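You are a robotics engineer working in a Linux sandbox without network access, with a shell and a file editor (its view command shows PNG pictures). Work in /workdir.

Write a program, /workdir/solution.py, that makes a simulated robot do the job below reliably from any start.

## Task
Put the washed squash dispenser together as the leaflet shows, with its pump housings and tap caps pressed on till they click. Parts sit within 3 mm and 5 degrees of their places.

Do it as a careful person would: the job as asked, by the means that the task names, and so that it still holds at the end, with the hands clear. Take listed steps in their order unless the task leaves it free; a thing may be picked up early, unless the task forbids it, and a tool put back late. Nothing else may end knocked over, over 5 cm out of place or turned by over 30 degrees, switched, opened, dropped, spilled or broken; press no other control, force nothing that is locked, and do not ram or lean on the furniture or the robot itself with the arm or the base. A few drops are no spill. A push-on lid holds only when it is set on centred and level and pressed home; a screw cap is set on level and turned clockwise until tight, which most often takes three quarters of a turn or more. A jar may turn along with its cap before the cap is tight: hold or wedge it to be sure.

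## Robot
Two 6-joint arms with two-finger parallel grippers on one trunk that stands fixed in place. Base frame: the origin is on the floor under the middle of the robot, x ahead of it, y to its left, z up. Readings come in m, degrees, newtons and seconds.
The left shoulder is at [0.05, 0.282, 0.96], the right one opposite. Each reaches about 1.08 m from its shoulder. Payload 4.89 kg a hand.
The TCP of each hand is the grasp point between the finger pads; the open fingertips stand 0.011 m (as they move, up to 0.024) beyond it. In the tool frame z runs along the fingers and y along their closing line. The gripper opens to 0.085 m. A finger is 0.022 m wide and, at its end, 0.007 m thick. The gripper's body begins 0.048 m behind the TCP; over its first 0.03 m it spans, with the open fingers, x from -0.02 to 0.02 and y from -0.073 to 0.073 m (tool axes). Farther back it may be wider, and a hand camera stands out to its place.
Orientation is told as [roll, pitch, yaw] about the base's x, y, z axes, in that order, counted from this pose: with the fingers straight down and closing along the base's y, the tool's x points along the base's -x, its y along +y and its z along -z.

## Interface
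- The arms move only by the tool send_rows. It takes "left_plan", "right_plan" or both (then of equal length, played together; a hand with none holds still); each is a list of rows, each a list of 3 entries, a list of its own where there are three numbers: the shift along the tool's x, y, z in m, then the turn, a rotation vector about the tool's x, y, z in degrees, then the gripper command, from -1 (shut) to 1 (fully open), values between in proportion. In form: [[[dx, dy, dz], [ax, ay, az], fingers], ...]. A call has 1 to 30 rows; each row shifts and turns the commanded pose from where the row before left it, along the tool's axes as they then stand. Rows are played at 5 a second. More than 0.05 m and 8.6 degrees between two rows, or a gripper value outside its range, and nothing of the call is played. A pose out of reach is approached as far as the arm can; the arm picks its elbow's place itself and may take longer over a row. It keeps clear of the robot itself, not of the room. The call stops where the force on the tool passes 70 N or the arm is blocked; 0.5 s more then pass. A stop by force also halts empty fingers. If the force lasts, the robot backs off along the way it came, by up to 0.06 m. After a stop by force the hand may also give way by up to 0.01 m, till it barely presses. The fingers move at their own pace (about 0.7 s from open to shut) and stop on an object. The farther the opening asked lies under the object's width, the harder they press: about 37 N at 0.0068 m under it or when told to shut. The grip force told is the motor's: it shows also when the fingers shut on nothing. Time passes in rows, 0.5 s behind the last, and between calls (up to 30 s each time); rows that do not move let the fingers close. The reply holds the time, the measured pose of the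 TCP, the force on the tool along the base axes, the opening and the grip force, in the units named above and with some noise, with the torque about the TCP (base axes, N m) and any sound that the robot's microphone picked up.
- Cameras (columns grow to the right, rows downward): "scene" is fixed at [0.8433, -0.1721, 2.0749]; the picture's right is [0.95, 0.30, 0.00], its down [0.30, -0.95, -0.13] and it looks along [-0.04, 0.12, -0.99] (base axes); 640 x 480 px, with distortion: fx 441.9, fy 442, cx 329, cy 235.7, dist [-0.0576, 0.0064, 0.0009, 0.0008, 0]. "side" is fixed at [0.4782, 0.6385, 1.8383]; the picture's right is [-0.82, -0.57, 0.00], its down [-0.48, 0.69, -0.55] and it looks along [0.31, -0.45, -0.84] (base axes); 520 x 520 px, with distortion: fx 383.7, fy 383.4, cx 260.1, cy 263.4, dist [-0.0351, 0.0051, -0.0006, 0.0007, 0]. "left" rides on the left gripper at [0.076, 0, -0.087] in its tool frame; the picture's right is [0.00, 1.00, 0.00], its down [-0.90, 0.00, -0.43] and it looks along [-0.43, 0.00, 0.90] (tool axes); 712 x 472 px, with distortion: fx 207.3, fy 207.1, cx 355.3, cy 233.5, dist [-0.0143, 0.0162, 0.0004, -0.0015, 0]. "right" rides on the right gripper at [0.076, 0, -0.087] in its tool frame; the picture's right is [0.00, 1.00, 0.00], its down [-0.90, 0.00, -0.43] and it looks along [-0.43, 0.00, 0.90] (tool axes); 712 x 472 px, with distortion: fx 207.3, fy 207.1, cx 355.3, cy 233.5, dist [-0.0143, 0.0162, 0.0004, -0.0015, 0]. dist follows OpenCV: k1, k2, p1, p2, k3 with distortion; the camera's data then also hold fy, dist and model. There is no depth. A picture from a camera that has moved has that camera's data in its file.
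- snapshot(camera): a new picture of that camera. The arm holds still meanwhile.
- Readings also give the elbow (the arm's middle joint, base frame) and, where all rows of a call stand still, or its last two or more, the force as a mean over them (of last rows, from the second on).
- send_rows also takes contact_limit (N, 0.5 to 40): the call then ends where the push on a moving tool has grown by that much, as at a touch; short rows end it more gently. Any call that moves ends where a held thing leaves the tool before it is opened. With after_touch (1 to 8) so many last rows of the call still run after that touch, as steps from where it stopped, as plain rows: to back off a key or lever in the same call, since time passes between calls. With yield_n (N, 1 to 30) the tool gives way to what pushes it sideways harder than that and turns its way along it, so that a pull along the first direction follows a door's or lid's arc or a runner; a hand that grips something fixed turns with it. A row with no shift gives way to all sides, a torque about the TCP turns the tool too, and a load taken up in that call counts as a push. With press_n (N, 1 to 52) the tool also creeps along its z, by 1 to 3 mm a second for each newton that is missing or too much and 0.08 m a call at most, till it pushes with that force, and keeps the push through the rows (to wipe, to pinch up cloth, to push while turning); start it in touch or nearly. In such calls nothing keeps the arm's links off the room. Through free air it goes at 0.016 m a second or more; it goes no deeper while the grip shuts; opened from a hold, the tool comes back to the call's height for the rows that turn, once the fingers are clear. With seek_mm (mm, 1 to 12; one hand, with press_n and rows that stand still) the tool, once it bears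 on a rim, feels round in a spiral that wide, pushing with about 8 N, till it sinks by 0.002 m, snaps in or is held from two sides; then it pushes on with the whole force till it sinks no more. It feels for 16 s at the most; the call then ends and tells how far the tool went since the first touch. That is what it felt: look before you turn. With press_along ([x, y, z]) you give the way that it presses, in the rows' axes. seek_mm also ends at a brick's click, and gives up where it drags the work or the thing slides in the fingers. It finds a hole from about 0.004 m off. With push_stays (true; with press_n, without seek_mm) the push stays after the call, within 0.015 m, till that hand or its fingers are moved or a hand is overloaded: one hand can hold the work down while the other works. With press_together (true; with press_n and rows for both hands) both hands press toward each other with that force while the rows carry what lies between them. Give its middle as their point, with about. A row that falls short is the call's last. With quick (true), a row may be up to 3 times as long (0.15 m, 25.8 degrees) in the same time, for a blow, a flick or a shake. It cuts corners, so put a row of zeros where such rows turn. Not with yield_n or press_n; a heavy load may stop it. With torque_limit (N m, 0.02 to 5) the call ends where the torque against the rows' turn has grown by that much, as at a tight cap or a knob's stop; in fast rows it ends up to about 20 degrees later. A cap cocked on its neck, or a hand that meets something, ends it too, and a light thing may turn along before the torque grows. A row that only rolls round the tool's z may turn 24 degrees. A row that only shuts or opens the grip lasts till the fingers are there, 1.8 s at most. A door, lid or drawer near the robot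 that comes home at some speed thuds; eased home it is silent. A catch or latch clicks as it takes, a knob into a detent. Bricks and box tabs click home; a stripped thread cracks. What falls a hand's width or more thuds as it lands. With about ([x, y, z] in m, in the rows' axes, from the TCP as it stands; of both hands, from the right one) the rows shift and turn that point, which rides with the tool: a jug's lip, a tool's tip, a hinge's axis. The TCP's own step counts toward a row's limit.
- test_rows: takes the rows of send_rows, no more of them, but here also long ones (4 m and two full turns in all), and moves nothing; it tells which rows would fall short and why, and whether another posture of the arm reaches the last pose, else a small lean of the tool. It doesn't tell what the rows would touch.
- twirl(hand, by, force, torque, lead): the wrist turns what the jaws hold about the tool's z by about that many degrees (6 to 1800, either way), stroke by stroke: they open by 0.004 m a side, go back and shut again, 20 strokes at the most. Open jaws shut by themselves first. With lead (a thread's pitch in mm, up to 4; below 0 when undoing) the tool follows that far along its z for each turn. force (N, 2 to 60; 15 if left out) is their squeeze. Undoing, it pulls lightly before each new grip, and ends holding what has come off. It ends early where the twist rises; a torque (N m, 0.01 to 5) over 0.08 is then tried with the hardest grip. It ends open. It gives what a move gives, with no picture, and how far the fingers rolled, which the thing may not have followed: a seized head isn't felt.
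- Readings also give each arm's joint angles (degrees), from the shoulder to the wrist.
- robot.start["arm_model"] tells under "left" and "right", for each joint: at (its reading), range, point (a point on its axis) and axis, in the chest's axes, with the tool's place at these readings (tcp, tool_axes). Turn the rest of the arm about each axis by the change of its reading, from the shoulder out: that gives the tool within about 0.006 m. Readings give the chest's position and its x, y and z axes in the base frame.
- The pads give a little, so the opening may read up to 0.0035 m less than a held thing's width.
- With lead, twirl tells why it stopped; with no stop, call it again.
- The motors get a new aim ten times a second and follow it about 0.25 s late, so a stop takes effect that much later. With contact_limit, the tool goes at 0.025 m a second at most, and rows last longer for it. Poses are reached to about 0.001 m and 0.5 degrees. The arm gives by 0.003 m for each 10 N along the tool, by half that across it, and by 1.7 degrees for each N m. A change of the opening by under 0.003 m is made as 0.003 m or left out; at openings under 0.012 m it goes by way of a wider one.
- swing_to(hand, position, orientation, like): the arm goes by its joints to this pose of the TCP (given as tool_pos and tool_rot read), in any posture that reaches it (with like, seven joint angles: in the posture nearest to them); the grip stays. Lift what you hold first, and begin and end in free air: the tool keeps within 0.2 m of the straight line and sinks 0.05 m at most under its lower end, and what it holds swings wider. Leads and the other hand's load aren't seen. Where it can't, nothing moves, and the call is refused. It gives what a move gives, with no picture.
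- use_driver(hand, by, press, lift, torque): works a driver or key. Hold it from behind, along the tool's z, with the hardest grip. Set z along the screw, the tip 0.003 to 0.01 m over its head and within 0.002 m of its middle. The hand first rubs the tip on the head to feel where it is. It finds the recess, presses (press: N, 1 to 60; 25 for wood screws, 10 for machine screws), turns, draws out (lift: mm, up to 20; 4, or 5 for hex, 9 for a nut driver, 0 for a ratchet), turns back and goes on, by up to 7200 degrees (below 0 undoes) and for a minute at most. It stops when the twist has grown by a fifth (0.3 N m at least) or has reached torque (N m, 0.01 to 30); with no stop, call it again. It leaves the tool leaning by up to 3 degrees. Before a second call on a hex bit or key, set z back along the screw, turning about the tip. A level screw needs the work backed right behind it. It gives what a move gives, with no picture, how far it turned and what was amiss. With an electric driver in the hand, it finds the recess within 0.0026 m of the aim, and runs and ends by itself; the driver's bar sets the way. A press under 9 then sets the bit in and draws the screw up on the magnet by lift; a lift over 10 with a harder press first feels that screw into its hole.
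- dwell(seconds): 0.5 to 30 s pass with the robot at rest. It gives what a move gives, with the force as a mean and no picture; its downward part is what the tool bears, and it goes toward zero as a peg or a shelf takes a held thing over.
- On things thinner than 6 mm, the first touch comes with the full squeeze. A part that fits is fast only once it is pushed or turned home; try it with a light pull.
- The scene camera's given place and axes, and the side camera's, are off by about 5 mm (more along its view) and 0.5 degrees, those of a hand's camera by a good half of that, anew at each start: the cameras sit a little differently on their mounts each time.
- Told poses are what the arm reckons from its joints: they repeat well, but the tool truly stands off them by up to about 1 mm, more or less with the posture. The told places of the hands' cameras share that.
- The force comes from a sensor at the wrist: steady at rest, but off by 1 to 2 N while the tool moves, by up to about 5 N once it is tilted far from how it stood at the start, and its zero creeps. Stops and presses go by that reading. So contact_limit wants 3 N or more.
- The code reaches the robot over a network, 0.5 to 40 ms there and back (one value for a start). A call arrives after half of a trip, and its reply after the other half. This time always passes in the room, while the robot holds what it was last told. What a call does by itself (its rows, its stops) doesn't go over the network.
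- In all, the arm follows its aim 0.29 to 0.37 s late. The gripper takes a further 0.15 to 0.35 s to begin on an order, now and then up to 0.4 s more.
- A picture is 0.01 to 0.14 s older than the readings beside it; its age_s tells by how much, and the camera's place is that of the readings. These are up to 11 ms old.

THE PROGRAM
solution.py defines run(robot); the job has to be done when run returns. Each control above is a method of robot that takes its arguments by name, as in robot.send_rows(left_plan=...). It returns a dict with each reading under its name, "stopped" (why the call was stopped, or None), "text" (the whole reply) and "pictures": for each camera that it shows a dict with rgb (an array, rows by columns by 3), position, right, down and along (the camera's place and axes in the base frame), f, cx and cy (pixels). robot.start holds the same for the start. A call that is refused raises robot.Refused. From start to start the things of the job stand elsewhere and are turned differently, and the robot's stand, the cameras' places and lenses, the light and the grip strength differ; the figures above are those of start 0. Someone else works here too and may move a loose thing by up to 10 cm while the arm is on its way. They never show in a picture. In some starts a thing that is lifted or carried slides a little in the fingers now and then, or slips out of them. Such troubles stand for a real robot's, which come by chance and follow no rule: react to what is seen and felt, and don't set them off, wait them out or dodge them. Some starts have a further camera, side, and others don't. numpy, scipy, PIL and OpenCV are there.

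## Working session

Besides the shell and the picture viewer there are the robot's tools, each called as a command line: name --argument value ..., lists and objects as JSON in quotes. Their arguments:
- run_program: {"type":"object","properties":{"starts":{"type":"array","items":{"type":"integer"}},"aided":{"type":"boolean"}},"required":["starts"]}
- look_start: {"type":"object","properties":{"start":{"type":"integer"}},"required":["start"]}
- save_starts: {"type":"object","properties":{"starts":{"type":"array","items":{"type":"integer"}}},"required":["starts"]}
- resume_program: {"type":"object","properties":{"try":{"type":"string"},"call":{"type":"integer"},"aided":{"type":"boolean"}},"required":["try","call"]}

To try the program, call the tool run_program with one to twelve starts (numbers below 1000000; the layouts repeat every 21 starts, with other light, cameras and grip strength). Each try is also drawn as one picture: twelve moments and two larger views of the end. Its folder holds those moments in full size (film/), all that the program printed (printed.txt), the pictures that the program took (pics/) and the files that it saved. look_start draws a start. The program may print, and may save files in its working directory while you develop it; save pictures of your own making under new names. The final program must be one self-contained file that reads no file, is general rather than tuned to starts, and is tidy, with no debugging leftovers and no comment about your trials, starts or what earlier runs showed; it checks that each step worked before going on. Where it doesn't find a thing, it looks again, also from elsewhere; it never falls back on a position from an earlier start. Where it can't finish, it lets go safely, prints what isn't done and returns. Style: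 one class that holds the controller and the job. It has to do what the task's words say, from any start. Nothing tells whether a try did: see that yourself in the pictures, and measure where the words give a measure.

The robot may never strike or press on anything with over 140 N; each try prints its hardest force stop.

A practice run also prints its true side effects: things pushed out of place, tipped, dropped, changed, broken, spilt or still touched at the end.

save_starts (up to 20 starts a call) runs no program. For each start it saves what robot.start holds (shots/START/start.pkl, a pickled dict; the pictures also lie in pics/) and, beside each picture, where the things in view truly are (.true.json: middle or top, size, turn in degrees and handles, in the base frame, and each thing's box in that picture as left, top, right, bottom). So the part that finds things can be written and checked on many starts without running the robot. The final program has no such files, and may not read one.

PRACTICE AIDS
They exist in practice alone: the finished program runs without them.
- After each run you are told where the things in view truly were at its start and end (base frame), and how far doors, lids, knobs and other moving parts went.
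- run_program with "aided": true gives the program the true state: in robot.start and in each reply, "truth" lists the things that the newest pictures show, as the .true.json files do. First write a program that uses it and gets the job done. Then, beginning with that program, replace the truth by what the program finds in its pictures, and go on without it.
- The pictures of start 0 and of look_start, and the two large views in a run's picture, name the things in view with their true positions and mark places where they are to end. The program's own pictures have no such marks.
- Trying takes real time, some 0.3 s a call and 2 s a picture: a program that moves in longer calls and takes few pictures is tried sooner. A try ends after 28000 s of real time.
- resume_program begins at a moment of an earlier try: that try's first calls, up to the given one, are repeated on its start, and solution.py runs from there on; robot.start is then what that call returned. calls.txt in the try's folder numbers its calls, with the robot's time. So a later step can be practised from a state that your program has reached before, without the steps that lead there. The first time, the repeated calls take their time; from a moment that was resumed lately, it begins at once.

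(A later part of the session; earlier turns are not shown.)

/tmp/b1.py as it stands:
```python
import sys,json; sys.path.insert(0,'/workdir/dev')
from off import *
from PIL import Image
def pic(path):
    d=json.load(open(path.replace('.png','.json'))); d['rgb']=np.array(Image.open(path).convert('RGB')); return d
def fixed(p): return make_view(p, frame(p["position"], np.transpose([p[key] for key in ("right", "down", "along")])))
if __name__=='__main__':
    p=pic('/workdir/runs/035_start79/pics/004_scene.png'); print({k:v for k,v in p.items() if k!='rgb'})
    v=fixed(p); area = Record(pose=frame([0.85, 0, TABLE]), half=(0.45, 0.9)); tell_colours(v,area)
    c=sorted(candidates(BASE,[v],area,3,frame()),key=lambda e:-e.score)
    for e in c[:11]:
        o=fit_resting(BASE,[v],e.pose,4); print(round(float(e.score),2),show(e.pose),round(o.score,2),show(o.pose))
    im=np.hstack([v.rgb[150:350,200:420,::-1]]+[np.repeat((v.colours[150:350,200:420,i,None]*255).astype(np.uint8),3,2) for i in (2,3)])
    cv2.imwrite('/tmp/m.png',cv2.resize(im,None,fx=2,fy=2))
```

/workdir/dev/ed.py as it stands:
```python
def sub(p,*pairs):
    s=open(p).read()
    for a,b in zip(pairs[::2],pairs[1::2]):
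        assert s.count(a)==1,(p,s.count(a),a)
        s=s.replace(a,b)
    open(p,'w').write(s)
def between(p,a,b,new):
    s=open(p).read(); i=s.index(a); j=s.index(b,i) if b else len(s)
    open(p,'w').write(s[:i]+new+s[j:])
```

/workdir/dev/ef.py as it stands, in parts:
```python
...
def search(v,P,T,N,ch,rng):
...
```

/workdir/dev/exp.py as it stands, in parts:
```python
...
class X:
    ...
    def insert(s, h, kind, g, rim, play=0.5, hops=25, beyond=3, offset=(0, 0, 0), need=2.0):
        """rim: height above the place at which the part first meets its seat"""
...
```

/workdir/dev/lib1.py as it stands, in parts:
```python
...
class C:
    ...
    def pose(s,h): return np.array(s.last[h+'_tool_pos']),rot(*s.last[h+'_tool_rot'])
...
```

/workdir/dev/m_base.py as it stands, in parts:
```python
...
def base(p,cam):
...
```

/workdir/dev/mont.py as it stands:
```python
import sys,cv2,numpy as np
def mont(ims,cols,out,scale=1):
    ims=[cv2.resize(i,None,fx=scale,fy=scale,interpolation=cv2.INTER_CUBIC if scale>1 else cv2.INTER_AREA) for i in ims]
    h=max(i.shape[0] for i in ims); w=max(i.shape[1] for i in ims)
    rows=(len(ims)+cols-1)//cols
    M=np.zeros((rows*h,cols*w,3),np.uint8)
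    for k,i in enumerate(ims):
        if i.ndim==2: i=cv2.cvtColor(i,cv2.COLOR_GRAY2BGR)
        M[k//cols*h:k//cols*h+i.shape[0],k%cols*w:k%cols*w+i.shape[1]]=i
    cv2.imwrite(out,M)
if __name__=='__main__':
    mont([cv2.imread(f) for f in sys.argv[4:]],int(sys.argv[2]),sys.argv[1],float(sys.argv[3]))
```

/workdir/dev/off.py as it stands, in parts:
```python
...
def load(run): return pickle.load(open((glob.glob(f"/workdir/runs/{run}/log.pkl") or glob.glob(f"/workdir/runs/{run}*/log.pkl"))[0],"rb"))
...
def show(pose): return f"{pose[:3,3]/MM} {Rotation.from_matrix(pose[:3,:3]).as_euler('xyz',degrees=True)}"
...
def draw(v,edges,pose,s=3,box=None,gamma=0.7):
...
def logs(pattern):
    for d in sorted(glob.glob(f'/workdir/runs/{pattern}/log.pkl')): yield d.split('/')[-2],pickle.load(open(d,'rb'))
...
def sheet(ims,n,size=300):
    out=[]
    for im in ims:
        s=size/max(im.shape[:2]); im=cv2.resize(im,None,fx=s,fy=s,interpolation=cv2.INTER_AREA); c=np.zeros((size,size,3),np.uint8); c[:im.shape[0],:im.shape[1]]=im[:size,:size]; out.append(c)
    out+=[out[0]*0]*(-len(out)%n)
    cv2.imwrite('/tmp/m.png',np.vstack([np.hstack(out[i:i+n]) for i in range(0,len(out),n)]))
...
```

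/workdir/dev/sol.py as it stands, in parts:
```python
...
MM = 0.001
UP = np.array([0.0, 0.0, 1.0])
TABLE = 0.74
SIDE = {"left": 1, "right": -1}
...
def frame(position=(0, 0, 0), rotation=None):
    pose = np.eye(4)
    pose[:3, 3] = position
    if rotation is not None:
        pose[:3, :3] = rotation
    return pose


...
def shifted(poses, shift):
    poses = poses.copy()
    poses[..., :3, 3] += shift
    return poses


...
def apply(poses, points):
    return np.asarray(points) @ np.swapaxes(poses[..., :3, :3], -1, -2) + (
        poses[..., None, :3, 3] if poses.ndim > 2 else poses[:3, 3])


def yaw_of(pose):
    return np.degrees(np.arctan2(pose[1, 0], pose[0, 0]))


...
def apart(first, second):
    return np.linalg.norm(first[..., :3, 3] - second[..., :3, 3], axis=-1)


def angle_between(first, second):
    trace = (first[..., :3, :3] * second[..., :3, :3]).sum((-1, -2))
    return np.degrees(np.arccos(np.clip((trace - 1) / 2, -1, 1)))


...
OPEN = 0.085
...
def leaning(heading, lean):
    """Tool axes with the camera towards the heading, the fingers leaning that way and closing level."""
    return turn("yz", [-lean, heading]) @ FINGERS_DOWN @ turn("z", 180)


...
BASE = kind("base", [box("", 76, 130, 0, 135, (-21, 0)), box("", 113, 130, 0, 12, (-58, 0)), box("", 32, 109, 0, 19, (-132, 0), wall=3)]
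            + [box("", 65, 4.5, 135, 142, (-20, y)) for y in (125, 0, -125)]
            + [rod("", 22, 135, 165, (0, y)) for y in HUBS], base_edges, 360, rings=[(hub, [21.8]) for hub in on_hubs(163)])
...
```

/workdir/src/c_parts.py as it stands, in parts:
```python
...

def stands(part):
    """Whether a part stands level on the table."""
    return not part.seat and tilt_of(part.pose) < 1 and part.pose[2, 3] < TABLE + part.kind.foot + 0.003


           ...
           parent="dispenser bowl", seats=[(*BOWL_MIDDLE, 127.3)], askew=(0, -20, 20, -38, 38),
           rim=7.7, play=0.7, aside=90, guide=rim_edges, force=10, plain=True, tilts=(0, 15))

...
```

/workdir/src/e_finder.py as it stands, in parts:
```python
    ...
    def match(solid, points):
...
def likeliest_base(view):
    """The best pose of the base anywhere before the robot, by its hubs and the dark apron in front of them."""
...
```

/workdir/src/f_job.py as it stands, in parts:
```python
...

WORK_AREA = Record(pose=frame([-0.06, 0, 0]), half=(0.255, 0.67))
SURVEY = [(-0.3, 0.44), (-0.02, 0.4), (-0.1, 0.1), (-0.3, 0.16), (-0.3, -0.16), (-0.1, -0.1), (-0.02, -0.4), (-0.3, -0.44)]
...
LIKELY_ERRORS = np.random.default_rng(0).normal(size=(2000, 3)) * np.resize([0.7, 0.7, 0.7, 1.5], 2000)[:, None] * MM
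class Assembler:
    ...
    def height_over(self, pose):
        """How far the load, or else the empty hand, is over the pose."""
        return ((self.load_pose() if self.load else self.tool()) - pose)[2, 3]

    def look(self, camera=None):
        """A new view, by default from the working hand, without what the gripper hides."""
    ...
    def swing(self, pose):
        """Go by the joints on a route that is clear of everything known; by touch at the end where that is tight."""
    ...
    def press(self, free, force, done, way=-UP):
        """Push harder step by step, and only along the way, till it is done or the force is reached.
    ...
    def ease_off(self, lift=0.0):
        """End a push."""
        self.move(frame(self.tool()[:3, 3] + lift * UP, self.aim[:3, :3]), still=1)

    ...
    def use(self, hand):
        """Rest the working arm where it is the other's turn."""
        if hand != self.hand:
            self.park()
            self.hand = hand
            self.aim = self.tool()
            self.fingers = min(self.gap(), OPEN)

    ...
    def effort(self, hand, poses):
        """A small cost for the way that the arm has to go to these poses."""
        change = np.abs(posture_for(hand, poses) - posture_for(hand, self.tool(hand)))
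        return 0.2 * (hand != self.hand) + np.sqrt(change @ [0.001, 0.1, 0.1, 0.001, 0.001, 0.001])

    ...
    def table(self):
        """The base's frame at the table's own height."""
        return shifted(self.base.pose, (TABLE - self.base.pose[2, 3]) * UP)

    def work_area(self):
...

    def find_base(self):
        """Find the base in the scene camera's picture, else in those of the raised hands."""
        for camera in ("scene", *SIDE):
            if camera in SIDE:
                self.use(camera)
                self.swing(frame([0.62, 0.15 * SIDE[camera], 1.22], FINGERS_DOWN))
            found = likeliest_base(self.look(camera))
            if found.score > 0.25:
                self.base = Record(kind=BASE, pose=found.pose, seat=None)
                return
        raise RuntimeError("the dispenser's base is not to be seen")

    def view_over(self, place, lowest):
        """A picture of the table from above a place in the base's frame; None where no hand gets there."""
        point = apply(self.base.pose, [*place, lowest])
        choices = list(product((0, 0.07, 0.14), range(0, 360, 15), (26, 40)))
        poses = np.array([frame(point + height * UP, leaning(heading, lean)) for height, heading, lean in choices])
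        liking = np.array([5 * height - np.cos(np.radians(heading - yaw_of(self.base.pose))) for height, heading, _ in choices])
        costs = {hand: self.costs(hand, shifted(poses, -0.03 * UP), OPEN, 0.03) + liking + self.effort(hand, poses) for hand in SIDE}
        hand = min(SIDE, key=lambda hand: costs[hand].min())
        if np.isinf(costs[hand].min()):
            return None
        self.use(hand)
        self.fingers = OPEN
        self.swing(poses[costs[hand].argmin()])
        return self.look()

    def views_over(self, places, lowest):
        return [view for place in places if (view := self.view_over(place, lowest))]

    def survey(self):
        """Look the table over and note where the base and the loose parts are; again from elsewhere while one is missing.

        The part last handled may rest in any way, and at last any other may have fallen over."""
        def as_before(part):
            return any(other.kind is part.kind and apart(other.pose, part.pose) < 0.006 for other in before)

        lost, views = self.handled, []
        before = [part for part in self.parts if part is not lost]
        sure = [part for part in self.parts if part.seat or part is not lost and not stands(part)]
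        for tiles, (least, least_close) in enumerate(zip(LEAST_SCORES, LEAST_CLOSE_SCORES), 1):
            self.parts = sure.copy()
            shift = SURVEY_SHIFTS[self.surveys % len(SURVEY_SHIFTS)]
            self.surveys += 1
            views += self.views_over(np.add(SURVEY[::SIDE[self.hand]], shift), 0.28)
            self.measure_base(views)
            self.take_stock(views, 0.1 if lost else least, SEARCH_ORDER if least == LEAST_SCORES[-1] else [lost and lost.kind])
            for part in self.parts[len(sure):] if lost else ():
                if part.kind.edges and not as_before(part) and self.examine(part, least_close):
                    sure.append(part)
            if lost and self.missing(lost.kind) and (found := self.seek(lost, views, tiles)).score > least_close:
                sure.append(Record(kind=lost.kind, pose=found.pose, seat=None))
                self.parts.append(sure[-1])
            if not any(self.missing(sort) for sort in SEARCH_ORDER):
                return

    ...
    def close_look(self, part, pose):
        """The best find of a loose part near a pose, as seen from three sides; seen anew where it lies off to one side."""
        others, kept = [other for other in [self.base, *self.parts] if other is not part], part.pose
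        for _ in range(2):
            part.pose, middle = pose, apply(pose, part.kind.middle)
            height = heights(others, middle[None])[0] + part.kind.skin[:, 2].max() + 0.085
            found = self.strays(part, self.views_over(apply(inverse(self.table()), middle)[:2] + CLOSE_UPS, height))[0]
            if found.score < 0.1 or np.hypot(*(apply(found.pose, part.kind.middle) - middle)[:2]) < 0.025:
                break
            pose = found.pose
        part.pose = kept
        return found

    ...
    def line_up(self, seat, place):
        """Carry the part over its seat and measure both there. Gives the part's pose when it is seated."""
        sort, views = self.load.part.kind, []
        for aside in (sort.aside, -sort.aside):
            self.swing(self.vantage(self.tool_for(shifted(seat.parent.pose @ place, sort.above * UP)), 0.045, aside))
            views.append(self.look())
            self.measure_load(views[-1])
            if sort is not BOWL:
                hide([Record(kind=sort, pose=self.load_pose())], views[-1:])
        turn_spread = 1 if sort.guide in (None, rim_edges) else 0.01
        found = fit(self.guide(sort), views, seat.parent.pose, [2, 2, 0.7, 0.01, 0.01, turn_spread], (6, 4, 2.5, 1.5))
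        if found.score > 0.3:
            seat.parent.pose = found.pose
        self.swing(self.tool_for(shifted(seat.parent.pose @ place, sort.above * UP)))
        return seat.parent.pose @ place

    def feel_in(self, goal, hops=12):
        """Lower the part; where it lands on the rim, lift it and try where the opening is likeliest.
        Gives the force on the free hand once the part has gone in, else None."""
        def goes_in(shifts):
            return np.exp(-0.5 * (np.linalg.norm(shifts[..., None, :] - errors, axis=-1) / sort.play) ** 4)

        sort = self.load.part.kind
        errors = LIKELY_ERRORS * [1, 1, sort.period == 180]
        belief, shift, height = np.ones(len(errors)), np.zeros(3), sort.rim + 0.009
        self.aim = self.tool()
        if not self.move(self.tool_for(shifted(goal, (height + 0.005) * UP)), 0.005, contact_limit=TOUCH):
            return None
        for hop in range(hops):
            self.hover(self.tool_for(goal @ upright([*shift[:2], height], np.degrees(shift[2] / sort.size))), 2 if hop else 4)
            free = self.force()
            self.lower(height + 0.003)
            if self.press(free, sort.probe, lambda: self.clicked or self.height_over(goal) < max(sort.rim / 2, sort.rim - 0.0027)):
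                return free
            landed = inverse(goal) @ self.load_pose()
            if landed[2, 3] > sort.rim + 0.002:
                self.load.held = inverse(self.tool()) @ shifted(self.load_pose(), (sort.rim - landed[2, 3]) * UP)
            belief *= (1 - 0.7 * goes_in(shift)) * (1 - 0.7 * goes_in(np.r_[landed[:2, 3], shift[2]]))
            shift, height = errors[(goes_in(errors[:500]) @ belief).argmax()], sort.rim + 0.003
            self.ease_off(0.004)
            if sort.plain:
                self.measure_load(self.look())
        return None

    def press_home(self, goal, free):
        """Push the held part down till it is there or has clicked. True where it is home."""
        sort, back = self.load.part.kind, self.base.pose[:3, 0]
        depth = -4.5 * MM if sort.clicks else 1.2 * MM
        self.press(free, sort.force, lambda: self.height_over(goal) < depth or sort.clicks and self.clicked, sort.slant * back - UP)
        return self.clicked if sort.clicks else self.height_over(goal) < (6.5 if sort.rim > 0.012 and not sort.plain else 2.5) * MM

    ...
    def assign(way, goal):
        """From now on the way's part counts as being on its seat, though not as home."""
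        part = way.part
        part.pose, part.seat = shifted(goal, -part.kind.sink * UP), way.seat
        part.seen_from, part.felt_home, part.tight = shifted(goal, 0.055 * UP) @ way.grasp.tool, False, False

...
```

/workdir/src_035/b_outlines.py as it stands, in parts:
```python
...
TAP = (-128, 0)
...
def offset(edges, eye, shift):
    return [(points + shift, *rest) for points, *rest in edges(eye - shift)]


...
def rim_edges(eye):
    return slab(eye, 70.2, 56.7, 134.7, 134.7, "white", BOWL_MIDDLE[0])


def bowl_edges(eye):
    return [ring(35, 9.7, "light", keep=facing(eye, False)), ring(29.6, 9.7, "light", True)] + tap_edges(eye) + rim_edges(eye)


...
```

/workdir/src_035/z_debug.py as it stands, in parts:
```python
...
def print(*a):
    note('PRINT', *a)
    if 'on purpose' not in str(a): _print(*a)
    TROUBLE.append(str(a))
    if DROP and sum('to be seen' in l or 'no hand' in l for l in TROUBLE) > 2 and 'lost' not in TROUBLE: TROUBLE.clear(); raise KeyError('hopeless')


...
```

```bash
cd /workdir && cat > /tmp/e3.py <<'EOF'
import sys; sys.path.insert(0,'/workdir/dev')
from ed import *
between('src/f_job.py','    def find_base(self):','    def survey(','''    def find_base(self):
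        """Find the base in the scene camera's picture, else from high over the table."""
        for point in (None, *LOOKOUTS):
            view = self.view_from(point, 0) if point else self.look("scene")
            if view and (found := likeliest_base(view)).score > 0.2:
                self.base = Record(kind=BASE, pose=found.pose, seat=None)
                return
        raise RuntimeError("the dispenser's base is not to be seen")

    def view_from(self, point, ahead):
        """A picture of the table from a point or over it, best with the camera on the side ahead (degrees);
        None where no hand gets there."""
        choices = list(product((0, 0.07, 0.14), range(0, 360, 15), (26, 40)))
        poses = np.array([frame(point + height * UP, leaning(heading, lean)) for height, heading, lean in choices])
        liking = np.array([5 * height - np.cos(np.radians(heading - ahead)) for height, heading, _ in choices])
        costs = {hand: self.costs(hand, shifted(poses, -0.03 * UP), OPEN, 0.03) + liking + self.effort(hand, poses) for hand in SIDE}
        hand = min(SIDE, key=lambda hand: costs[hand].min())
        if np.isinf(costs[hand].min()):
            return None
        self.use(hand)
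        self.fingers = OPEN
        self.swing(poses[costs[hand].argmin()])
        return self.look()

    def views_over(self, places, lowest):
        """Pictures from over places in the base's frame."""
        points = [apply(self.base.pose, [*place, lowest]) for place in places]
        return [view for point in points if (view := self.view_from(point, yaw_of(self.base.pose)))]

''')
sub('src/f_job.py','WORK_AREA = ','LOOKOUTS = [(0.72, 0.1, 1.2), (0.72, -0.15, 1.2), (0.62, -0.35, 1.2), (0.62, 0.35, 1.2)]\nWORK_AREA = ')
EOF
python3 /tmp/e3.py && ./build.sh && grep -n "view_over" src/*.py dev/*.py | head; cat > /tmp/b5.py <<'EOF'
import sys; sys.path.insert(0,'/tmp')
from b1 import *
for run in ('035_start77','035_start80','035_start85'):
    log=load(run); print(run,[(round(float((b:=likeliest_base(view(k))).score),2), int(apart(b.pose,log[9]['base'])/MM), int(angle_between(b.pose,log[9]['base']))) for k in log[:8]])
print(likeliest_base(fixed(pic('/workdir/runs/035_start79/pics/004_scene.png'))).score)
EOF
OMP_NUM_THREADS=1 python3 /tmp/b5.py; OMP_NUM_THREADS=1 python3 dev/smoke.py 030_start42 035_start85; sed -n 120,250p src/z_debug.py
```

```text
035_start77 [(0.0, 523, 3), (0.02, 332, 28), (0.72, 1, 0), (0.5, 3, 0), (0.33, 3, 0), (1.03, 1, 0), (0.06, 102, 108), (0.08, 450, 162)]
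035_start80 [(0.01, 363, 39), (0.08, 431, 138), (0.88, 0, 0), (0.72, 2, 0), (0.69, 0, 0), (0.76, 2, 0), (0.09, 368, 82), (0.01, 374, 37)]
035_start85 [(0.03, 353, 117), (0.07, 407, 107), (0.8, 1, 0), (0.72, 2, 0), (0.58, 2, 0), (0.96, 1, 0), (0.22, 340, 137), (0.0, 401, 177)]
1.0679336
[[953.0, -1.0, 1.0], [953.0, 9.0, 1.0], [902.0, -3.0, 0.0], [908.0, -3.0, 0.0], [904.0, 11.0, 0.0], [882.0, 1.0, 0.0], [900.0, -5.0, 0.0], [904.0, -43.0, 0.0], [904.0, 3.0, 0.0], [912.0, -1.0, 0.0], [893.0, -1.0, 1.0], [896.0, -11.0, 0.0], [900.0, 55.0, 0.0], [912.0, -43.0, 0.0], [902.0, 47.0, 0.0], [892.0, 55.0, 0.0], [916.0, -57.0, 0.0], [896.0, 55.0, 0.0], [899.0, -1.0, -1.0], [907.0, 1.0, -1.0]]
030_start42 21 1 1.637636511689761 [np.float64(1.8), np.float64(5.2), np.float64(3.0)]
035_start85 21 1 1.4884450811360925 [np.float64(2.7), np.float64(5.3), np.float64(1.6)]
            if n == len(poses): self.swing(self.vantage(self.aim, 0.045 * RNG.random(), sort.aside * RNG.uniform(-1, 1)))
            note('   DROP', sort.name, n, 'of', len(poses), show(inverse(self.table()) @ self.load_pose()), 'look', len(LOG))
            self.load.part.pose = self.load_pose()
            self.fingers, self.load = self.load.grasp.width + 0.02, None
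            Assembler.play(self, poses[n:n + 5] or [self.aim])
            BRIEF.append('D')
            raise RuntimeError(f'dropped {sort.name} on purpose')
        try:
            return Assembler.play(self, poses, **options)
        except RuntimeError as e:
            if 'slipped' in str(e) and self.carried: note('   SLIP', show(inverse(self.table()) @ self.tool()), 'look', len(LOG), traceback.extract_stack()[-2].name, traceback.extract_stack()[-3].name); BRIEF.append('S')
            raise

    carried = True

    def install(self, sort):
        self.just = False
        TROUBLE.clear()
        try:
            Assembler.install(self, sort)
        except KeyError:
            BRIEF.append('HOPELESS-' + sort.name.split()[-1]); note('HOPELESS', sort.name, 'look', len(LOG))
            if any(sort is other for other in (PAN, HOUSING, BOWL)): raise
            self.recover()
            seat = self.free_seats(sort)[0]
            loose = [p for p in self.parts if p.kind is sort and not p.seat]
            if not self.missing(sort): self.parts = [p for p in self.parts if p is not min(loose, key=lambda p: self.ways_to_take(p).costs.min() * -1)]
            self.parts.append(Record(kind=sort, pose=seat.parent.pose @ seat.place, seat=seat)); self.handled = None

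    def approach(self, sort):
        way = Assembler.approach(self, sort)
        if not stands(way.part): BRIEF.append('L')
        return way

    def close_look(self, part, pose):
        note('   examine', part.kind.name, show(inverse(self.table()) @ pose), 'look', len(LOG))
        r = Assembler.close_look(self, part, pose)
        near = [t for t in self.truth or [] if t['name'] == part.kind.name]
        mid = apply(r.pose, part.kind.middle)
        t = min(near, key=lambda t: np.linalg.norm(t['centre'] - mid)) if near else None
        note(f'   examined {r.score:.2f}', show(inverse(self.table()) @ r.pose), f'tilt {tilt_of(r.pose):.0f}', t and f"truth-est {(t['centre'] - mid) / MM} tilt {t['tilt']}")
        return r

    def catch(self, way):
        before = way.part
        Assembler.catch(self, way)
        if way.part is not before: note('   CAUGHT'); BRIEF.append('C')

    def strays(self, part, views, tiles=0):
        t = time.time()
        r = Assembler.strays(self, part, views, tiles)
        if tiles: note('   strays', part.kind.name, tiles, f'{time.time()-t:.0f}s', ' | '.join(f"{f.score:.2f} {apply(inverse(self.table()) @ f.pose, part.kind.middle)/MM} t{tilt_of(f.pose):.0f}" for f in r[:3]))
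        return r

    def feel_in(self, goal, *a):
        n = len(LINES)
        r = Assembler.feel_in(self, goal, *a)
        hops = sum('lower' in l for l in LINES[n:])
        BRIEF.append(self.load.part.kind.name.split()[-1][:4] + (str(hops) if hops != 1 else '') + ('!' if r is None else ''))
        return r

    def press(self, free, force, done, *a):
        n = self.robot.calls
        r = Assembler.press(self, free, force, done, *a)
        goal = traceback.sys._getframe(1).f_locals.get('goal')
        if self.robot.calls > n: note('   press', traceback.extract_stack()[-2].name, r, self.robot.calls - n, 'steps', self.off(goal), 'F', self.force() - free)
        return r

    def sits(self, part):
        r = Assembler.sits(self, part)
        note('   placed', part.kind.name, r, self.tell(part.kind, part.pose))
        if not r: BRIEF.append('?')
        return r


STATE = None


def restored(robot):
    job = Debug.__new__(Debug)
    job.robot, job.reply = Spy(robot), robot.start
    job.robot.calls = STATE['call']
    job.mounts, job.hand, job.clicked, job.surveys = STATE['mounts'], STATE['hand'], False, 1
    job.handled, job.doubted, job.vacated = None, [], []
    job.aim, job.fingers, job.grasp_tried, job.grasps_failed = job.tool(), min(job.gap(), OPEN), frame(), []
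    kinds = {sort.name: sort for sort in SEARCH_ORDER}
    job.base, job.load = Record(kind=BASE, pose=STATE['base'], seat=None), None
    job.parts = [Record(kind=kinds[name], pose=pose, seat=None) for name, pose, seated in STATE['parts']]
    for sort in dict.fromkeys(id(s) for s in LEAFLET_ORDER):
        for part, (_, _, seated) in zip(job.parts, STATE['parts']):
            if seated and id(part.kind) == sort:
                part.seat = min(job.free_seats(part.kind), key=lambda seat: apart(seat.parent.pose @ seat.place, part.pose))
    if STATE['load']:
        name, held = STATE['load']
        sort = kinds[name]
        part = [p for p in job.parts if p.kind is sort and not p.seat][0]
        tools = [(apart(t @ g.tool, inverse(held)) + angle_between(t @ g.tool, inverse(held)) / 1000, i) for i, g in enumerate(sort.grasps) for t in sort.turns]
        job.load, job.fingers = Record(part=part, grasp=sort.grasps[min(tools)[1]], held=held, origin=part.pose), 0
    return job


def way_for_load(job):
    part = job.load.part
    here = job.tool() @ job.load.held
    seat = min(job.free_seats(part.kind), key=lambda seat: apart(seat.parent.pose @ seat.place, here))
    end = min(seat.parent.pose @ seat.place @ part.kind.turns, key=lambda pose: angle_between(pose, here))
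    return Record(part=part, seat=seat, end=end, grasp=job.load.grasp, hand=job.hand)


def experiment(job):
    if job.load:
        way = way_for_load(job)
        job.fit_in(way)
        job.settle(way.part)
    job.assemble()


def run(robot):
    global RNG
    RNG = np.random.default_rng(int(np.asarray(robot.start['pictures']['scene']['rgb']).sum()) if 'scene' in robot.start.get('pictures', {}) else 0)
    job = restored(robot) if STATE else Debug(Spy(robot))
    t = time.time()
    try:
        experiment(job) if STATE else job.run()
    except Exception:
        note(traceback.format_exc()); _print(traceback.format_exc()[-300:])
    finally:
        _print(' '.join(BRIEF), f'{time.time()-t:.0f}s')
        pickle.dump(LOG, open('log.pkl', 'wb'))
        open('notes.txt', 'w').write('\n'.join(LINES) + '\n')
```

```bash
cd /workdir && sed -i 's/likeliest_base(view)).score > 0.2:/likeliest_base(view)).score > 0.3:/' src/f_job.py; cat /tmp/t6.py; ls -la /tmp/lid*.pkl; grep -n "lid" runs/035_start84/notes.txt | head -5; awk '/== .*bowl lid/{c++} c>=2' runs/035_start84/notes.txt | head -50 | cut -c1-170
```

```text
import sys; sys.path.insert(0,'/workdir/dev')
from off import *
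cases=pickle.load(open('/tmp/lid.pkl','rb'))
def capped(eye): return rim_edges(eye)+offset(cap_edges,eye,[*TAP,37])
def caponly(eye): return offset(cap_edges,eye,[*TAP,37])
def near_hidden(views,lids,m):
    views=without([],views)
    for v in views:
        for l in lids: cover(v,apply(l,skin(box('',72+m,59+m,0,10),1)),1)
    return views
V={'prior':None,
 'now':lambda c,v,b:fit(rim_edges,v,c['bowl'],[2,2,.7,.01,.01,1],(6,4,2.5,1.5)),
 'z':lambda c,v,b:fit(rim_edges,v,b,[2,2,.7,.01,.01,1],(6,4,2.5,1.5)),
 'narrow':lambda c,v,b:fit(rim_edges,v,b,[1,1,.5,.01,.01,.5],(3,2,1.5)),
 'cap':lambda c,v,b:fit(capped,v,b,[2,2,.7,.01,.01,1],(6,4,2.5,1.5)),
 'cap+hide':lambda c,v,b:fit(capped,near_hidden(v,c['lids'],0),b,[2,2,.7,.01,.01,1],(6,4,2.5,1.5)),
 'cap narrow':lambda c,v,b:fit(capped,v,b,[1,1,.5,.01,.01,.5],(4,2.5,1.5)),
 'cap narrow hide':lambda c,v,b:fit(capped,near_hidden(v,c['lids'],0),b,[1,1,.5,.01,.01,.5],(4,2.5,1.5)),
 'caponly':lambda c,v,b:fit(caponly,v,b,[1,1,.5,.01,.01,.3],(4,2.5,1.5)),
}
R={n:[] for n in V}
for c in cases:
    views=[view(k) for k in c['ks']]
    for v,k,h in zip(views,c['ks'],c['helds']): hide([Record(kind=LID,pose=k['tool']@h)],[v])
    b=shifted(c['bowl'],(TABLE+0.135-c['bowl'][2,3])*UP)
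    for n,f in V.items():
        r=f(c,views,b) if f else Record(pose=b,score=1)
        e=inverse(c['truth'])@r.pose@frame([-0.021,0,0])
        R[n].append([*e[:2,3]/MM,(r.pose[2,3]-0.875)/MM,yaw_of(e),r.score])
for n,r in R.items():
    r=np.array(r); ok=np.abs(r[:,2])<6; m=np.median(r,0); d=np.hypot(*(r[:,:2]-m[:2]).T)
    print(f'{n:16s}',m.round(2),'std',np.round(r.std(0),2).tolist(),'d50,90,max',np.percentile(d,[50,90,100]),'>1.8:',[(cases[i]['run'][2:3]+'_'+cases[i]['run'][9:],round(d[i],1)) for i in np.where(d>1.8)[0]].__len__())
pickle.dump(R,open('/tmp/lidR.pkl','wb'))
-rw-r--r-- 1 agent agent 67146344 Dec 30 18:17 /tmp/lid.pkl
-rw-r--r-- 1 agent agent    63735 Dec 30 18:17 /tmp/lidR.pkl
5:   find bowl lid 0.96@987,-454,14 0.94@951,413,124
256:   find bowl lid 0.96@988,-453,14 0.81@951,413,124
386:== #621 t=1085 bowl lid right cost 3.8 lean 32 w14 from [ 980.3 -454.9  781.7] roll -25 to [ 923.6  -63.2 1044.9] roll 14  0.1s
389:== #623 t=1092 bowl lid right cost 3.5 lean 32 w14 from [ 979.9 -455.   781.6] roll -25 to [ 923.6  -63.2 1044.9] roll 14  0.1s
417:   placed bowl lid True truth-est [-1.  0.  0.] tilt 0 yaw -0
== #623 t=1092 bowl lid right cost 3.5 lean 32 w14 from [ 979.9 -455.   781.6] roll -25 to [ 923.6  -63.2 1044.9] roll 14  0.1s
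   route 26 rows 0.7s
   grip 14.1 40.0N
   look 130 truth-est [-2.  0. -0.] tilt 0 yaw -0
   fit fitted 0.95/72 d [ 0.4 -0. 0.1] [0. 0. 0.]
   look 131 truth-est [-1.  0. -8.] tilt 1 yaw 0
   fit fitted 0.29/22 d [ 2.3 -0. -0. ] [-0. -0.6 -0. ]
   fit fitted 0.42/32 d [ 0.1 0.1 -0.3] [ 0.2 0.3 -0.2]
   fit fitted 0.19/15 d [-0.1 -0. -0. ] [-0.1 0.6 0.1]
   fit fitted 0.43/33 d [ 0. 0. -0.2] [ 0. 0.5 -0. ]
   fit fitted 0.58/44 d [-1.8 -0.2 -1.5] [-0.5 0.6 -0.4]
   fit fitted 0.20/15 d [-0.5 0. 0. ] [0.2 1.6 0.9]
   fit fitted 0.70/53 d [ 0.7 -0. -1.6] [-0.1 -2.7 0. ]
   fit fitted 0.95/72 d [-0.4 -0. -0.3] [-0.1 1.3 0.1]
   fit fitted 0.35/27 d [ 1. -0. 0.1] [-0.1 0.7 -0. ]
   fit fitted 0.95/72 d [ 0.8 -0. -0.2] [-0.1 -3.5 0.1]
   fit fitted 0.95/72 d [-0.4 -0. 1.5] [-0.1 1.1 0.1]
   fit fitted 0.25/20 d [ 0.5 -0. 0.1] [-0.1 -0. -0. ]
   fit fitted 0.22/17 d [ 0.8 -0. 0. ] [-0. -0.2 0.1]
   fit fitted 0.37/29 d [0.4 0. 0.6] [ 0. -1.8 0. ]
   fit fitted 0.34/27 d [ 1.4 -0. -0. ] [-0.1 0.4 0.1]
   fit fitted 0.20/15 d [-0.8 -0. 0.2] [-0. 0.7 0.1]
   look 132 truth-est [-1.  0. -0.] tilt 0 yaw 0
   fit fitted 0.95/72 d [-0.1 -0. -0. ] [-0. 0. 0.]
   fit line_up 0.78/74 d [ 1.1 -0. -0.8] [ 0. -0. -0.5]
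   lower #637 touch [ 0.3 -0.3  0.8] F [-0.3  0.   2.7]
   look 133 
   look 134  |1.00 [-0.5 0.4 0.4] [-0.2 0.2 0.2] |0.97 [-2.9 0.4 0.4] [-0.2 -0.5 0.2] |0.61 [ 0.3 -0.8 7.6] [-0.2 1.1 0.3] |0.97 [-3.1 0.4 0.2] [-0.2 -0.4 0.2] |0.75 [1.2
   placed bowl lid True truth-est [-1.  0.  0.] tilt 0 yaw -0
== #644 t=1128 bowl lid left cost 4.0 lean 32 w14 from [946.3 418.8 781.2] roll 70 to [ 924.    61.  1045.3] roll -14  0.0s
   look 135 
   fit look_before 1.00/85 d [ 0.3 0.6 -0.5] [ 0. -0. 0.1]
== #647 t=1137 bowl lid left cost 3.5 lean 32 w14 from [945.6 418.7 780.7] roll 70 to [ 924.    61.  1045.3] roll -14  0.0s
   route 27 rows 1.1s
   grip 14.1 39.8N
   look 136 truth-est [ 0. -0.  0.] tilt 0 yaw -0
   fit fitted 0.96/72 d [ 0. 0. -0.2] [ 0.2 -0.2 -0.1]
   look 137 truth-est [-0. -0.  0.] tilt 0 yaw 0
   fit fitted 0.95/71 d [ 0. -0. -0.1] [ 0. -0. -0.]
   look 138 truth-est [-1. -1.  0.] tilt 0 yaw 1
   fit fitted 0.97/73 d [-0. -0. 0.] [-0. 0. 0.]
   fit line_up 0.52/44 d [-2.7 -3.5 1.8] [ 0. -0. -0.2]
   lower #661 touch [ 0.2 -0.4  3.9] F [ 0.  -0.1  1.3]
   press press_home False 4 steps [ 0.5 -0.4  3.7] F [-1.7  0.  12.2]
   look 139 truth-est [-1. -1.  0.] tilt 0 yaw 0
   fit fitted 0.96/72 d [0.2 0. 0.1] [ 0.1 -0.5 -0. ]
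   look 140 truth-est [-1. -0. -1.] tilt 0 yaw 1
   fit fitted 0.96/72 d [ 0. -0. 0.] [-0. -0. -0.]
   fit line_up 0.45/40 d [-0.2 -0.4 -0.1] [-0. -0. -0.1]
   lower #676 touch [0.2 0.2 3.9] F [-0.9 -0.2  0.5]
```

```bash
cd /workdir && cat > /tmp/t7.py <<'EOF'
import sys; sys.path.insert(0,'/workdir/dev')
from off import *
cases=pickle.load(open('/tmp/lid.pkl','rb')); R=pickle.load(open('/tmp/lidR.pkl','rb'))
names=list(R); print(names)
D={}
for n in names:
    r=np.array(R[n]); D[n]=np.hypot(*(r[:,:2]-np.median(r[:,:2],0)).T); print(n,np.median(r,0).round(2).tolist(),np.percentile(D[n],[50,90]).round(2).tolist())
for i,c in enumerate(cases):
    if max(D[n][i] for n in names)>2.2: print(c['run'],[round(float(D[n][i]),1) for n in names], round(R['cap narrow'][i][4],2))
EOF
python3 /tmp/t7.py
```

```text
['prior', 'now', 'z', 'narrow', 'cap', 'cap+hide', 'cap narrow', 'cap narrow hide', 'caponly']
prior [-0.34, -0.12, 0.0, -0.0, 1.0] [1.1, 2.18]
now [0.81, 0.09, -0.28, -0.03, 0.8] [0.96, 1.57]
z [0.88, 0.13, -0.34, 0.01, 0.82] [0.95, 1.48]
narrow [0.64, 0.17, -0.13, -0.02, 0.78] [0.95, 1.55]
cap [0.78, 0.13, -0.26, -0.01, 0.84] [0.85, 1.53]
cap+hide [0.76, 0.13, -0.24, -0.01, 0.84] [0.85, 1.55]
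cap narrow [0.7, 0.14, -0.15, 0.01, 0.83] [0.82, 1.41]
cap narrow hide [0.7, 0.13, -0.15, -0.01, 0.83] [0.82, 1.41]
caponly [0.18, -0.06, 0.0, 0.01, 0.86] [1.16, 1.93]
026_start3 [2.6, 2.0, 1.9, 2.0, 2.0, 2.0, 2.0, 2.0, 2.7] 0.81
027_start23 [2.2, 1.3, 1.3, 1.2, 1.3, 1.3, 1.2, 1.2, 1.7] 0.5
027_start31 [2.3, 8.0, 5.9, 5.0, 5.9, 5.8, 5.0, 5.1, 2.4] 0.69
027_start35 [8.1, 6.8, 7.0, 8.1, 6.5, 6.5, 7.7, 7.7, 7.8] 0.17
027_start35 [3.9, 6.8, 6.6, 5.2, 6.4, 6.4, 5.0, 5.0, 4.3] 0.28
030_start58 [2.4, 0.8, 0.8, 0.9, 0.8, 0.9, 0.9, 0.9, 1.8] 0.69
032_start71 [1.4, 2.9, 1.2, 1.5, 1.4, 1.4, 1.4, 1.4, 1.9] 0.71
035_start76 [1.2, 1.4, 1.5, 1.5, 1.6, 1.6, 1.6, 1.6, 2.2] 0.9
035_start76 [2.3, 1.1, 1.1, 1.1, 1.2, 1.2, 1.0, 1.0, 2.2] 0.81
035_start84 [1.5, 5.3, 0.8, 0.7, 0.8, 0.1, 0.3, 0.4, 0.7] 0.74
```

```bash
cd /workdir && cat > /tmp/t8.py <<'EOF'
import glob,re,collections,numpy as np
H=collections.defaultdict(list)
for f in sorted(glob.glob('runs/03[25]*/notes.txt')):
    L=open(f).read().split('\n'); name=None
    for i,l in enumerate(L):
        m=re.match(r'== #\d+ t=\d+ (.*?) (left|right) cost',l)
        if m: name=m[1]
        m=re.match(r'   lower #\d+ \w+ \[(.*?)\]',l)
        if m and name in('drip grid','dispenser bowl','bowl lid','drip pan'):
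            z=float(m[1].split()[2]); nxt=[x for x in L[i+1:i+3] if 'press_home' in x]
            H[name].append((z, nxt[0].split()[2][0]+re.search(r'\[(.*?)\]',nxt[0])[1].split()[2] if nxt else '', f[9:16]))
for n,h in H.items():
    z=np.array([a[0] for a in h]); print(n,len(h),np.histogram(z,[-9,-2,-1,0,1,2,3,4,5,6,7,8,9,10,12,15,17,19,30])[0].tolist())
    print('   ',[a for a in h if a[1] and a[0]>1.8])
EOF
python3 /tmp/t8.py; cat > /tmp/t9.py <<'EOF'
import sys; sys.path.insert(0,'/workdir/dev')
from off import *
for run,log in logs('035*'):
    if len(log)<20: continue
    z=np.array([k['base'][2,3] for k in log])/MM-740; k=log[-1]
    print(run[-2:],round(z.min(),1),round(z.max(),1),[round(p[2,3]/MM-740-dict(d=135,p=160)[n[0]],1) for n,p,s in k['parts'] if s and n in('dispenser bowl','pump housing')])
EOF
python3 /tmp/t9.py | sed 's/np.float64//g'
```

```text
drip pan 31 [0, 11, 10, 1, 0, 0, 0, 1, 1, 7, 0, 0, 0, 0, 0, 0, 0, 0]
    [(4.3, 'T-0.', 'start85')]
drip grid 42 [0, 0, 1, 18, 0, 0, 0, 0, 1, 0, 0, 0, 0, 0, 1, 4, 16, 1]
    [(14.7, 'F5.6', 'start65'), (17.5, 'T1.', 'start68'), (5.0, 'F4.7', 'start73'), (17.4, 'T0.3', 'start78')]
dispenser bowl 49 [1, 5, 19, 12, 0, 1, 0, 0, 2, 7, 2, 0, 0, 0, 0, 0, 0, 0]
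    [(7.5, 'T0.7', 'start64'), (5.6, 'F5.9', 'start65'), (6.0, 'T0.5', 'start71'), (2.0, 'F2.1', 'start73'), (6.9, 'T1.', 'start75'), (5.2, 'F5.', 'start77'), (6.2, 'T0.8', 'start77'), (6.9, 'T0.6', 'start80'), (6.2, 'T1.1', 'start85'), (6.7, 'T0.3', 'start86'), (6.3, 'T-0.1', 'start87')]
bowl lid 60 [0, 0, 7, 27, 5, 1, 12, 1, 0, 4, 3, 0, 0, 0, 0, 0, 0, 0]
    [(2.0, 'T1.1', 'start67'), (3.1, 'F1.8', 'start81'), (3.9, 'F3.7', 'start84'), (3.9, 'F3.9', 'start84'), (3.8, 'F3.7', 'start84'), (4.1, 'F3.8', 'start84'), (3.2, 'F3.1', 'start84'), (3.5, 'F3.2', 'start84'), (3.5, 'F3.4', 'start84'), (3.3, 'F3.4', 'start84'), (3.5, 'F3.6', 'start84'), (3.1, 'F3.1', 'start84'), (3.2, 'F3.1', 'start84'), (3.2, 'F3.2', 'start84')]
75 -1.2 0.2 [(-0.8), (0.1), (-0.3), (-1.0)]
76 -1.3 0.5 [(-1.0), (-0.4), (0.0), (-0.9)]
77 -1.7 0.0 [(-2.0), (-2.4), (-1.0), (-1.3)]
78 -1.2 0.4 [(-0.3), (-0.8), (-0.7), (-0.2)]
80 -1.4 -0.1 [(-0.7), (-1.1), (-0.9), (-1.0)]
81 -0.6 1.3 [(0.5), (0.4), (0.1), (0.5)]
82 -1.4 0.3 [(-0.5), (0.1), (-0.7), (1.2)]
84 0.0 1.4 [(0.9), (0.9), (4.1), (0.1)]
85 -1.6 0.1 [(-1.2), (-0.9), (-0.5), (-0.5)]
86 -0.9 0.4 [(-0.3), (-0.7), (-0.2), (-0.5)]
87 -0.7 0.3 [(0.4), (-0.6), (0.6), (0.2)]
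```

```bash
cd /workdir && cat > /tmp/e4.py <<'EOF'
import sys; sys.path.insert(0,'/workdir/dev')
from ed import *
sub('src/b_outlines.py','''def bowl_edges(eye):''','''def capped_bowl_edges(eye):
    return rim_edges(eye) + offset(cap_edges, eye, [*TAP, 37])


def bowl_edges(eye):''')
sub('src/c_parts.py','guide=rim_edges','guide=capped_bowl_edges',
'''def stands(part):''','''def levelled(part):
    """The pose of the base, or of a part that is seated on it, at its true height."""
    return shifted(part.pose, (TABLE + (part.seat.place[2, 3] if part.seat else 0) - part.pose[2, 3]) * UP)


def stands(part):''')
sub('src/f_job.py','''        """The base's frame at the table's own height."""
        return shifted(self.base.pose, (TABLE - self.base.pose[2, 3]) * UP)
''','''        return levelled(self.base)
''',
'''        sort, views = self.load.part.kind, []
        for aside in (sort.aside, -sort.aside):
''','''        sort, views = self.load.part.kind, []
        seat.parent.pose = levelled(seat.parent)
        for aside in (sort.aside, -sort.aside):
''','(None, rim_edges)','(None, capped_bowl_edges)',
'''    def feel_in(self, goal, hops=12):
        """Lower the part; where it lands on the rim, lift it and try where the opening is likeliest.
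        Gives the force on the free hand once the part has gone in, else None."""''','''    def feel_in(self, goal, doubt, hops=12):
        """Lower the part; where it lands on the rim, lift it and try where the opening is likeliest.
        doubt: how many times the likely errors to reckon with.
        Gives the force on the free hand once the part has gone in, else None."""''',
'errors = LIKELY_ERRORS * [1, 1, sort.period == 180]','errors = doubt * LIKELY_ERRORS * [1, 1, sort.period == 180]',
'''            if self.press(free, sort.probe, lambda: self.clicked or self.height_over(goal) < max(sort.rim / 2, sort.rim - 0.0027)):
                return free
''','''            entered = self.press(free, sort.probe, lambda: self.clicked or self.height_over(goal) < max(sort.rim / 2, sort.rim - 0.0027))
            if entered and (not sort.plain or self.press_home(goal, free)):
                return free
''','            self.ease_off(0.004)\n','            self.ease_off(max(0.004, height - landed[2, 3]))\n',
'''        for _ in range(2):
            goal = self.line_up(seat, place)
            self.assign(way, goal)
            free = self.feel_in(goal)
''','''        for doubt in (1, 2):
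            goal = self.line_up(seat, place)
            self.assign(way, goal)
            free = self.feel_in(goal, doubt)
''')
EOF
python3 /tmp/e4.py && cat /tmp/one.py && python3 dev/resume.py 035_start84 137 /tmp/one.py; awk '/== .*drip pan/{c++} c>=2' runs/035_start85/notes.txt | head -32 | cut -c1-170
```

```text
def experiment(job):
    way = way_for_load(job)
    try:
        job.fit_in(way)
        if job.settle(way.part): return
    except RuntimeError as e:
        print('mishap', e); job.recover(); job.survey()
    job.install(way.part.kind)
035_start84 call 654 assemble/install/install/fit_in/line_up bowl lid
== #23 t=74 drip pan left cost 1.9 lean 40 w3 from [ 659.6 -142.4  775. ] roll 148 to [ 758.6 -103.5  788.3] roll 153  0.0s
   route 5 rows 0.1s
   grip 2.8 33.9N
   look 9 truth-est [ 4. -0. -1.] tilt 1 yaw -0
   fit fitted 0.58/39 d [1.1 0. 0.2] [ 0.1 -0. -0. ]
   look 10 truth-est [ 4. -0. -2.] tilt 1 yaw -0
   fit fitted 0.57/38 d [1.2 0. 0.2] [ 0.1 0. -0.1]
   look 11 truth-est [ 5. -1. -2.] tilt 1 yaw 0
   fit fitted 0.57/39 d [ 1.3 -0. -0. ] [-0. 0. -0.2]
   fit line_up 1.00/24 d [-0. 0.3 -0.4] [-0. -0. 0.2]
   lower #37 touch [ 0.  -0.1  6. ] F [ 0.3 -0.1  0.7]
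   press feel_in False 1 steps [ 0.2 -0.2  5.7] F [-0.2  0.5  3.2]
   lower #42 touch [0.6 0.5 6.2] F [0.2 0.1 1.9]
   press feel_in False 1 steps [0.6 0.5 6. ] F [0.  0.  4.7]
   lower #46 touch [-0.2 -0.5  6.1] F [-0.1 -0.2  1.5]
   press feel_in False 1 steps [-0.4 -0.5  6. ] F [-0.7  0.4  4.4]
   lower #50 touch [-0.4 -0.5  6.5] F [ 0.4 -0.3  1.8]
   press feel_in False 1 steps [-0.7 -0.6  6.4] F [-0.6  0.5  4.2]
   lower #54 touch [-0.1  1.   5.7] F [0.6 0.2 1.8]
   press feel_in False 1 steps [0.  0.9 5.5] F [0.  0.2 4.3]
   lower #59 touch [ 1.7 -0.6  6.1] F [ 0.6 -0.3  1.2]
   press feel_in False 1 steps [ 1.5 -0.6  6. ] F [-0.1  0.4  3.8]
   lower #64 touch [ 0.6 -0.5  6.4] F [0.3 0.1 1.9]
   press feel_in False 1 steps [ 0.5 -0.6  6.2] F [-0.5  0.5  4.6]
   lower #68 touch [-0.7  1.   6.5] F [0.6 0.  2.7]
   press feel_in False 1 steps [-0.7  1.   6.5] F [-0.1  0.5  5. ]
   lower #72 touch [-2.8 -0.6  4.3] F [-2.3 -0.4 -0.3]
   press feel_in True 1 steps [-2.9 -1.1  3.7] F [-3.3 -0.1  1. ]
   press press_home True 2 steps [-2.8 -0.7 -0. ] F [ 0.1 -0.4  0.6]
   look 12 
   look 13  |0.91 [-2. 1.4 -1.8] [-0.6 0.7 -0.2] |0.88 [-2.2 2.1 0.1] [0.8 0. 0. ] |0.71 [-2.9 -1. 14.3] [0.2 0.2 0. ]
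   placed drip pan True truth-est [ 1. -1.  1.] tilt 0 yaw -0
```

resume_program --try "035_start84" --call 654 --aided true

```text
start 84: the program ran to its end; ended at 1175 s after 15 calls; force stops 0; side effects: none; picture: runs/038_start84/film.png
truly, at the start (base frame, m): drip pan middle [0.697, 0.001, 0.751], turned -89.0 degrees; drip grid middle [0.697, 0.286, 0.755], turned -88.0 degrees; bowl seal middle [0.74, 0.447, 0.745], turned 0.0 degrees; pump bush middle [0.749, -0.093, 0.747], turned -74.0 degrees; impeller middle [0.78, -0.327, 0.746], turned -125.0 degrees; spray tube middle [0.69, -0.357, 0.777], turned -67.0 degrees; dispenser bowl middle [0.983, 0.233, 0.808], turned -81.0 degrees; tap piston middle [0.655, -0.233, 0.762], turned -1.0 degrees; bowl lid middle [0.95, 0.413, 0.755], turned -146.0 degrees; bowl seal middle [0.784, 0.336, 0.745], turned 158.0 degrees; pump bush middle [0.779, -0.394, 0.747], turned -89.0 degrees; impeller middle [0.79, -0.464, 0.746], turned 54.0 degrees; spray tube middle [0.71, -0.403, 0.777], turned -67.0 degrees; dispenser bowl middle [0.951, -0.269, 0.808], turned -81.0 degrees; tap piston middle [0.709, -0.463, 0.762], turned -37.0 degrees; bowl lid middle [0.986, -0.453, 0.755], turned -76.0 degrees
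truly, at the end (base frame, m): drip pan middle [0.819, 0.0, 0.763], turned -90.0 degrees; drip grid middle [0.819, 0.0, 0.771], turned 90.0 degrees; bowl seal middle [0.951, -0.064, 0.88], turned -46.0 degrees; pump bush middle [0.95, 0.062, 0.912], turned -56.0 degrees; impeller middle [0.95, -0.063, 0.912], turned -92.0 degrees; spray tube middle [0.95, -0.063, 0.958], turned -46.0 degrees; dispenser bowl middle [0.905, 0.062, 0.942], turned -89.0 degrees; tap piston middle [0.824, -0.063, 0.909], turned 9.0 degrees; bowl lid middle [0.93, 0.063, 1.018], turned -89.0 degrees; bowl seal middle [0.951, 0.062, 0.88], turned 136.0 degrees; pump bush middle [0.95, -0.063, 0.912], turned -16.0 degrees; impeller middle [0.95, 0.062, 0.911], turned -137.0 degrees; spray tube middle [0.95, 0.063, 0.958], turned 106.0 degrees; dispenser bowl middle [0.907, -0.063, 0.942], turned -91.0 degrees; tap piston middle [0.823, 0.061, 0.909], turned -3.0 degrees; bowl lid middle [0.931, -0.063, 1.018], turned -91.0 degrees
lid 30s
```

```bash
cd /workdir && sed -n 1,24p runs/035_start85/notes.txt | grep -n "pan\|look" | cut -c1-170; cat > /tmp/p1.py <<'EOF'
import sys; sys.path.insert(0,'/workdir/dev')
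from off import *
log=load('035_start85'); ims=[]
pan=lambda k:[p for n,p,s in k['parts'] if n=='drip pan'][0]
ims.append(draw(view(log[8]),pan_edges,pan(log[9]),3))
for i in (9,10): ims.append(draw(view(log[i]),pan_edges,log[i]['tool']@log[i]['load'][1],3))
sheet(ims,2,700)
for i in (7,8): print([t for t in log[i]['truth'] if t['name']=='drip pan'], show(pan(log[i+1])))
EOF
python3 /tmp/p1.py
```

```text
6:   find drip pan 0.73@673,-39,-180
17:== #20 t=51 drip pan left cost 2.6 lean 32 w3 from [ 665.5 -143.   776. ] roll 145 to [ 760.6 -103.5  789.1] roll 152  0.0s
18:   look 8 
19:   fit look_before 0.63/52 d [ 1.2 -0.3 -0.2] [ 0. 0. -1.5]
20:== #23 t=74 drip pan left cost 1.9 lean 40 w3 from [ 659.6 -142.4  775. ] roll 148 to [ 758.6 -103.5  788.3] roll 153  0.0s
23:   look 9 truth-est [ 4. -0. -1.] tilt 1 yaw -0
[{'name': 'drip pan', 'centre': [0.673, -0.039, 0.751], 'size': [0.21, 0.056, 0.022], 'yaw': -90.0, 'tilt': 0, 'foot_top_z': [0.74, 0.762]}] [672.8 -39.5 738.6] [  -0.     0.  -179.9]
[{'name': 'drip pan', 'centre': [0.673, -0.039, 0.751], 'size': [0.21, 0.056, 0.022], 'yaw': -90.0, 'tilt': 0, 'foot_top_z': [0.74, 0.762]}] [671.6 -39.2 738.3] [ -0.    0.  178.6]
```

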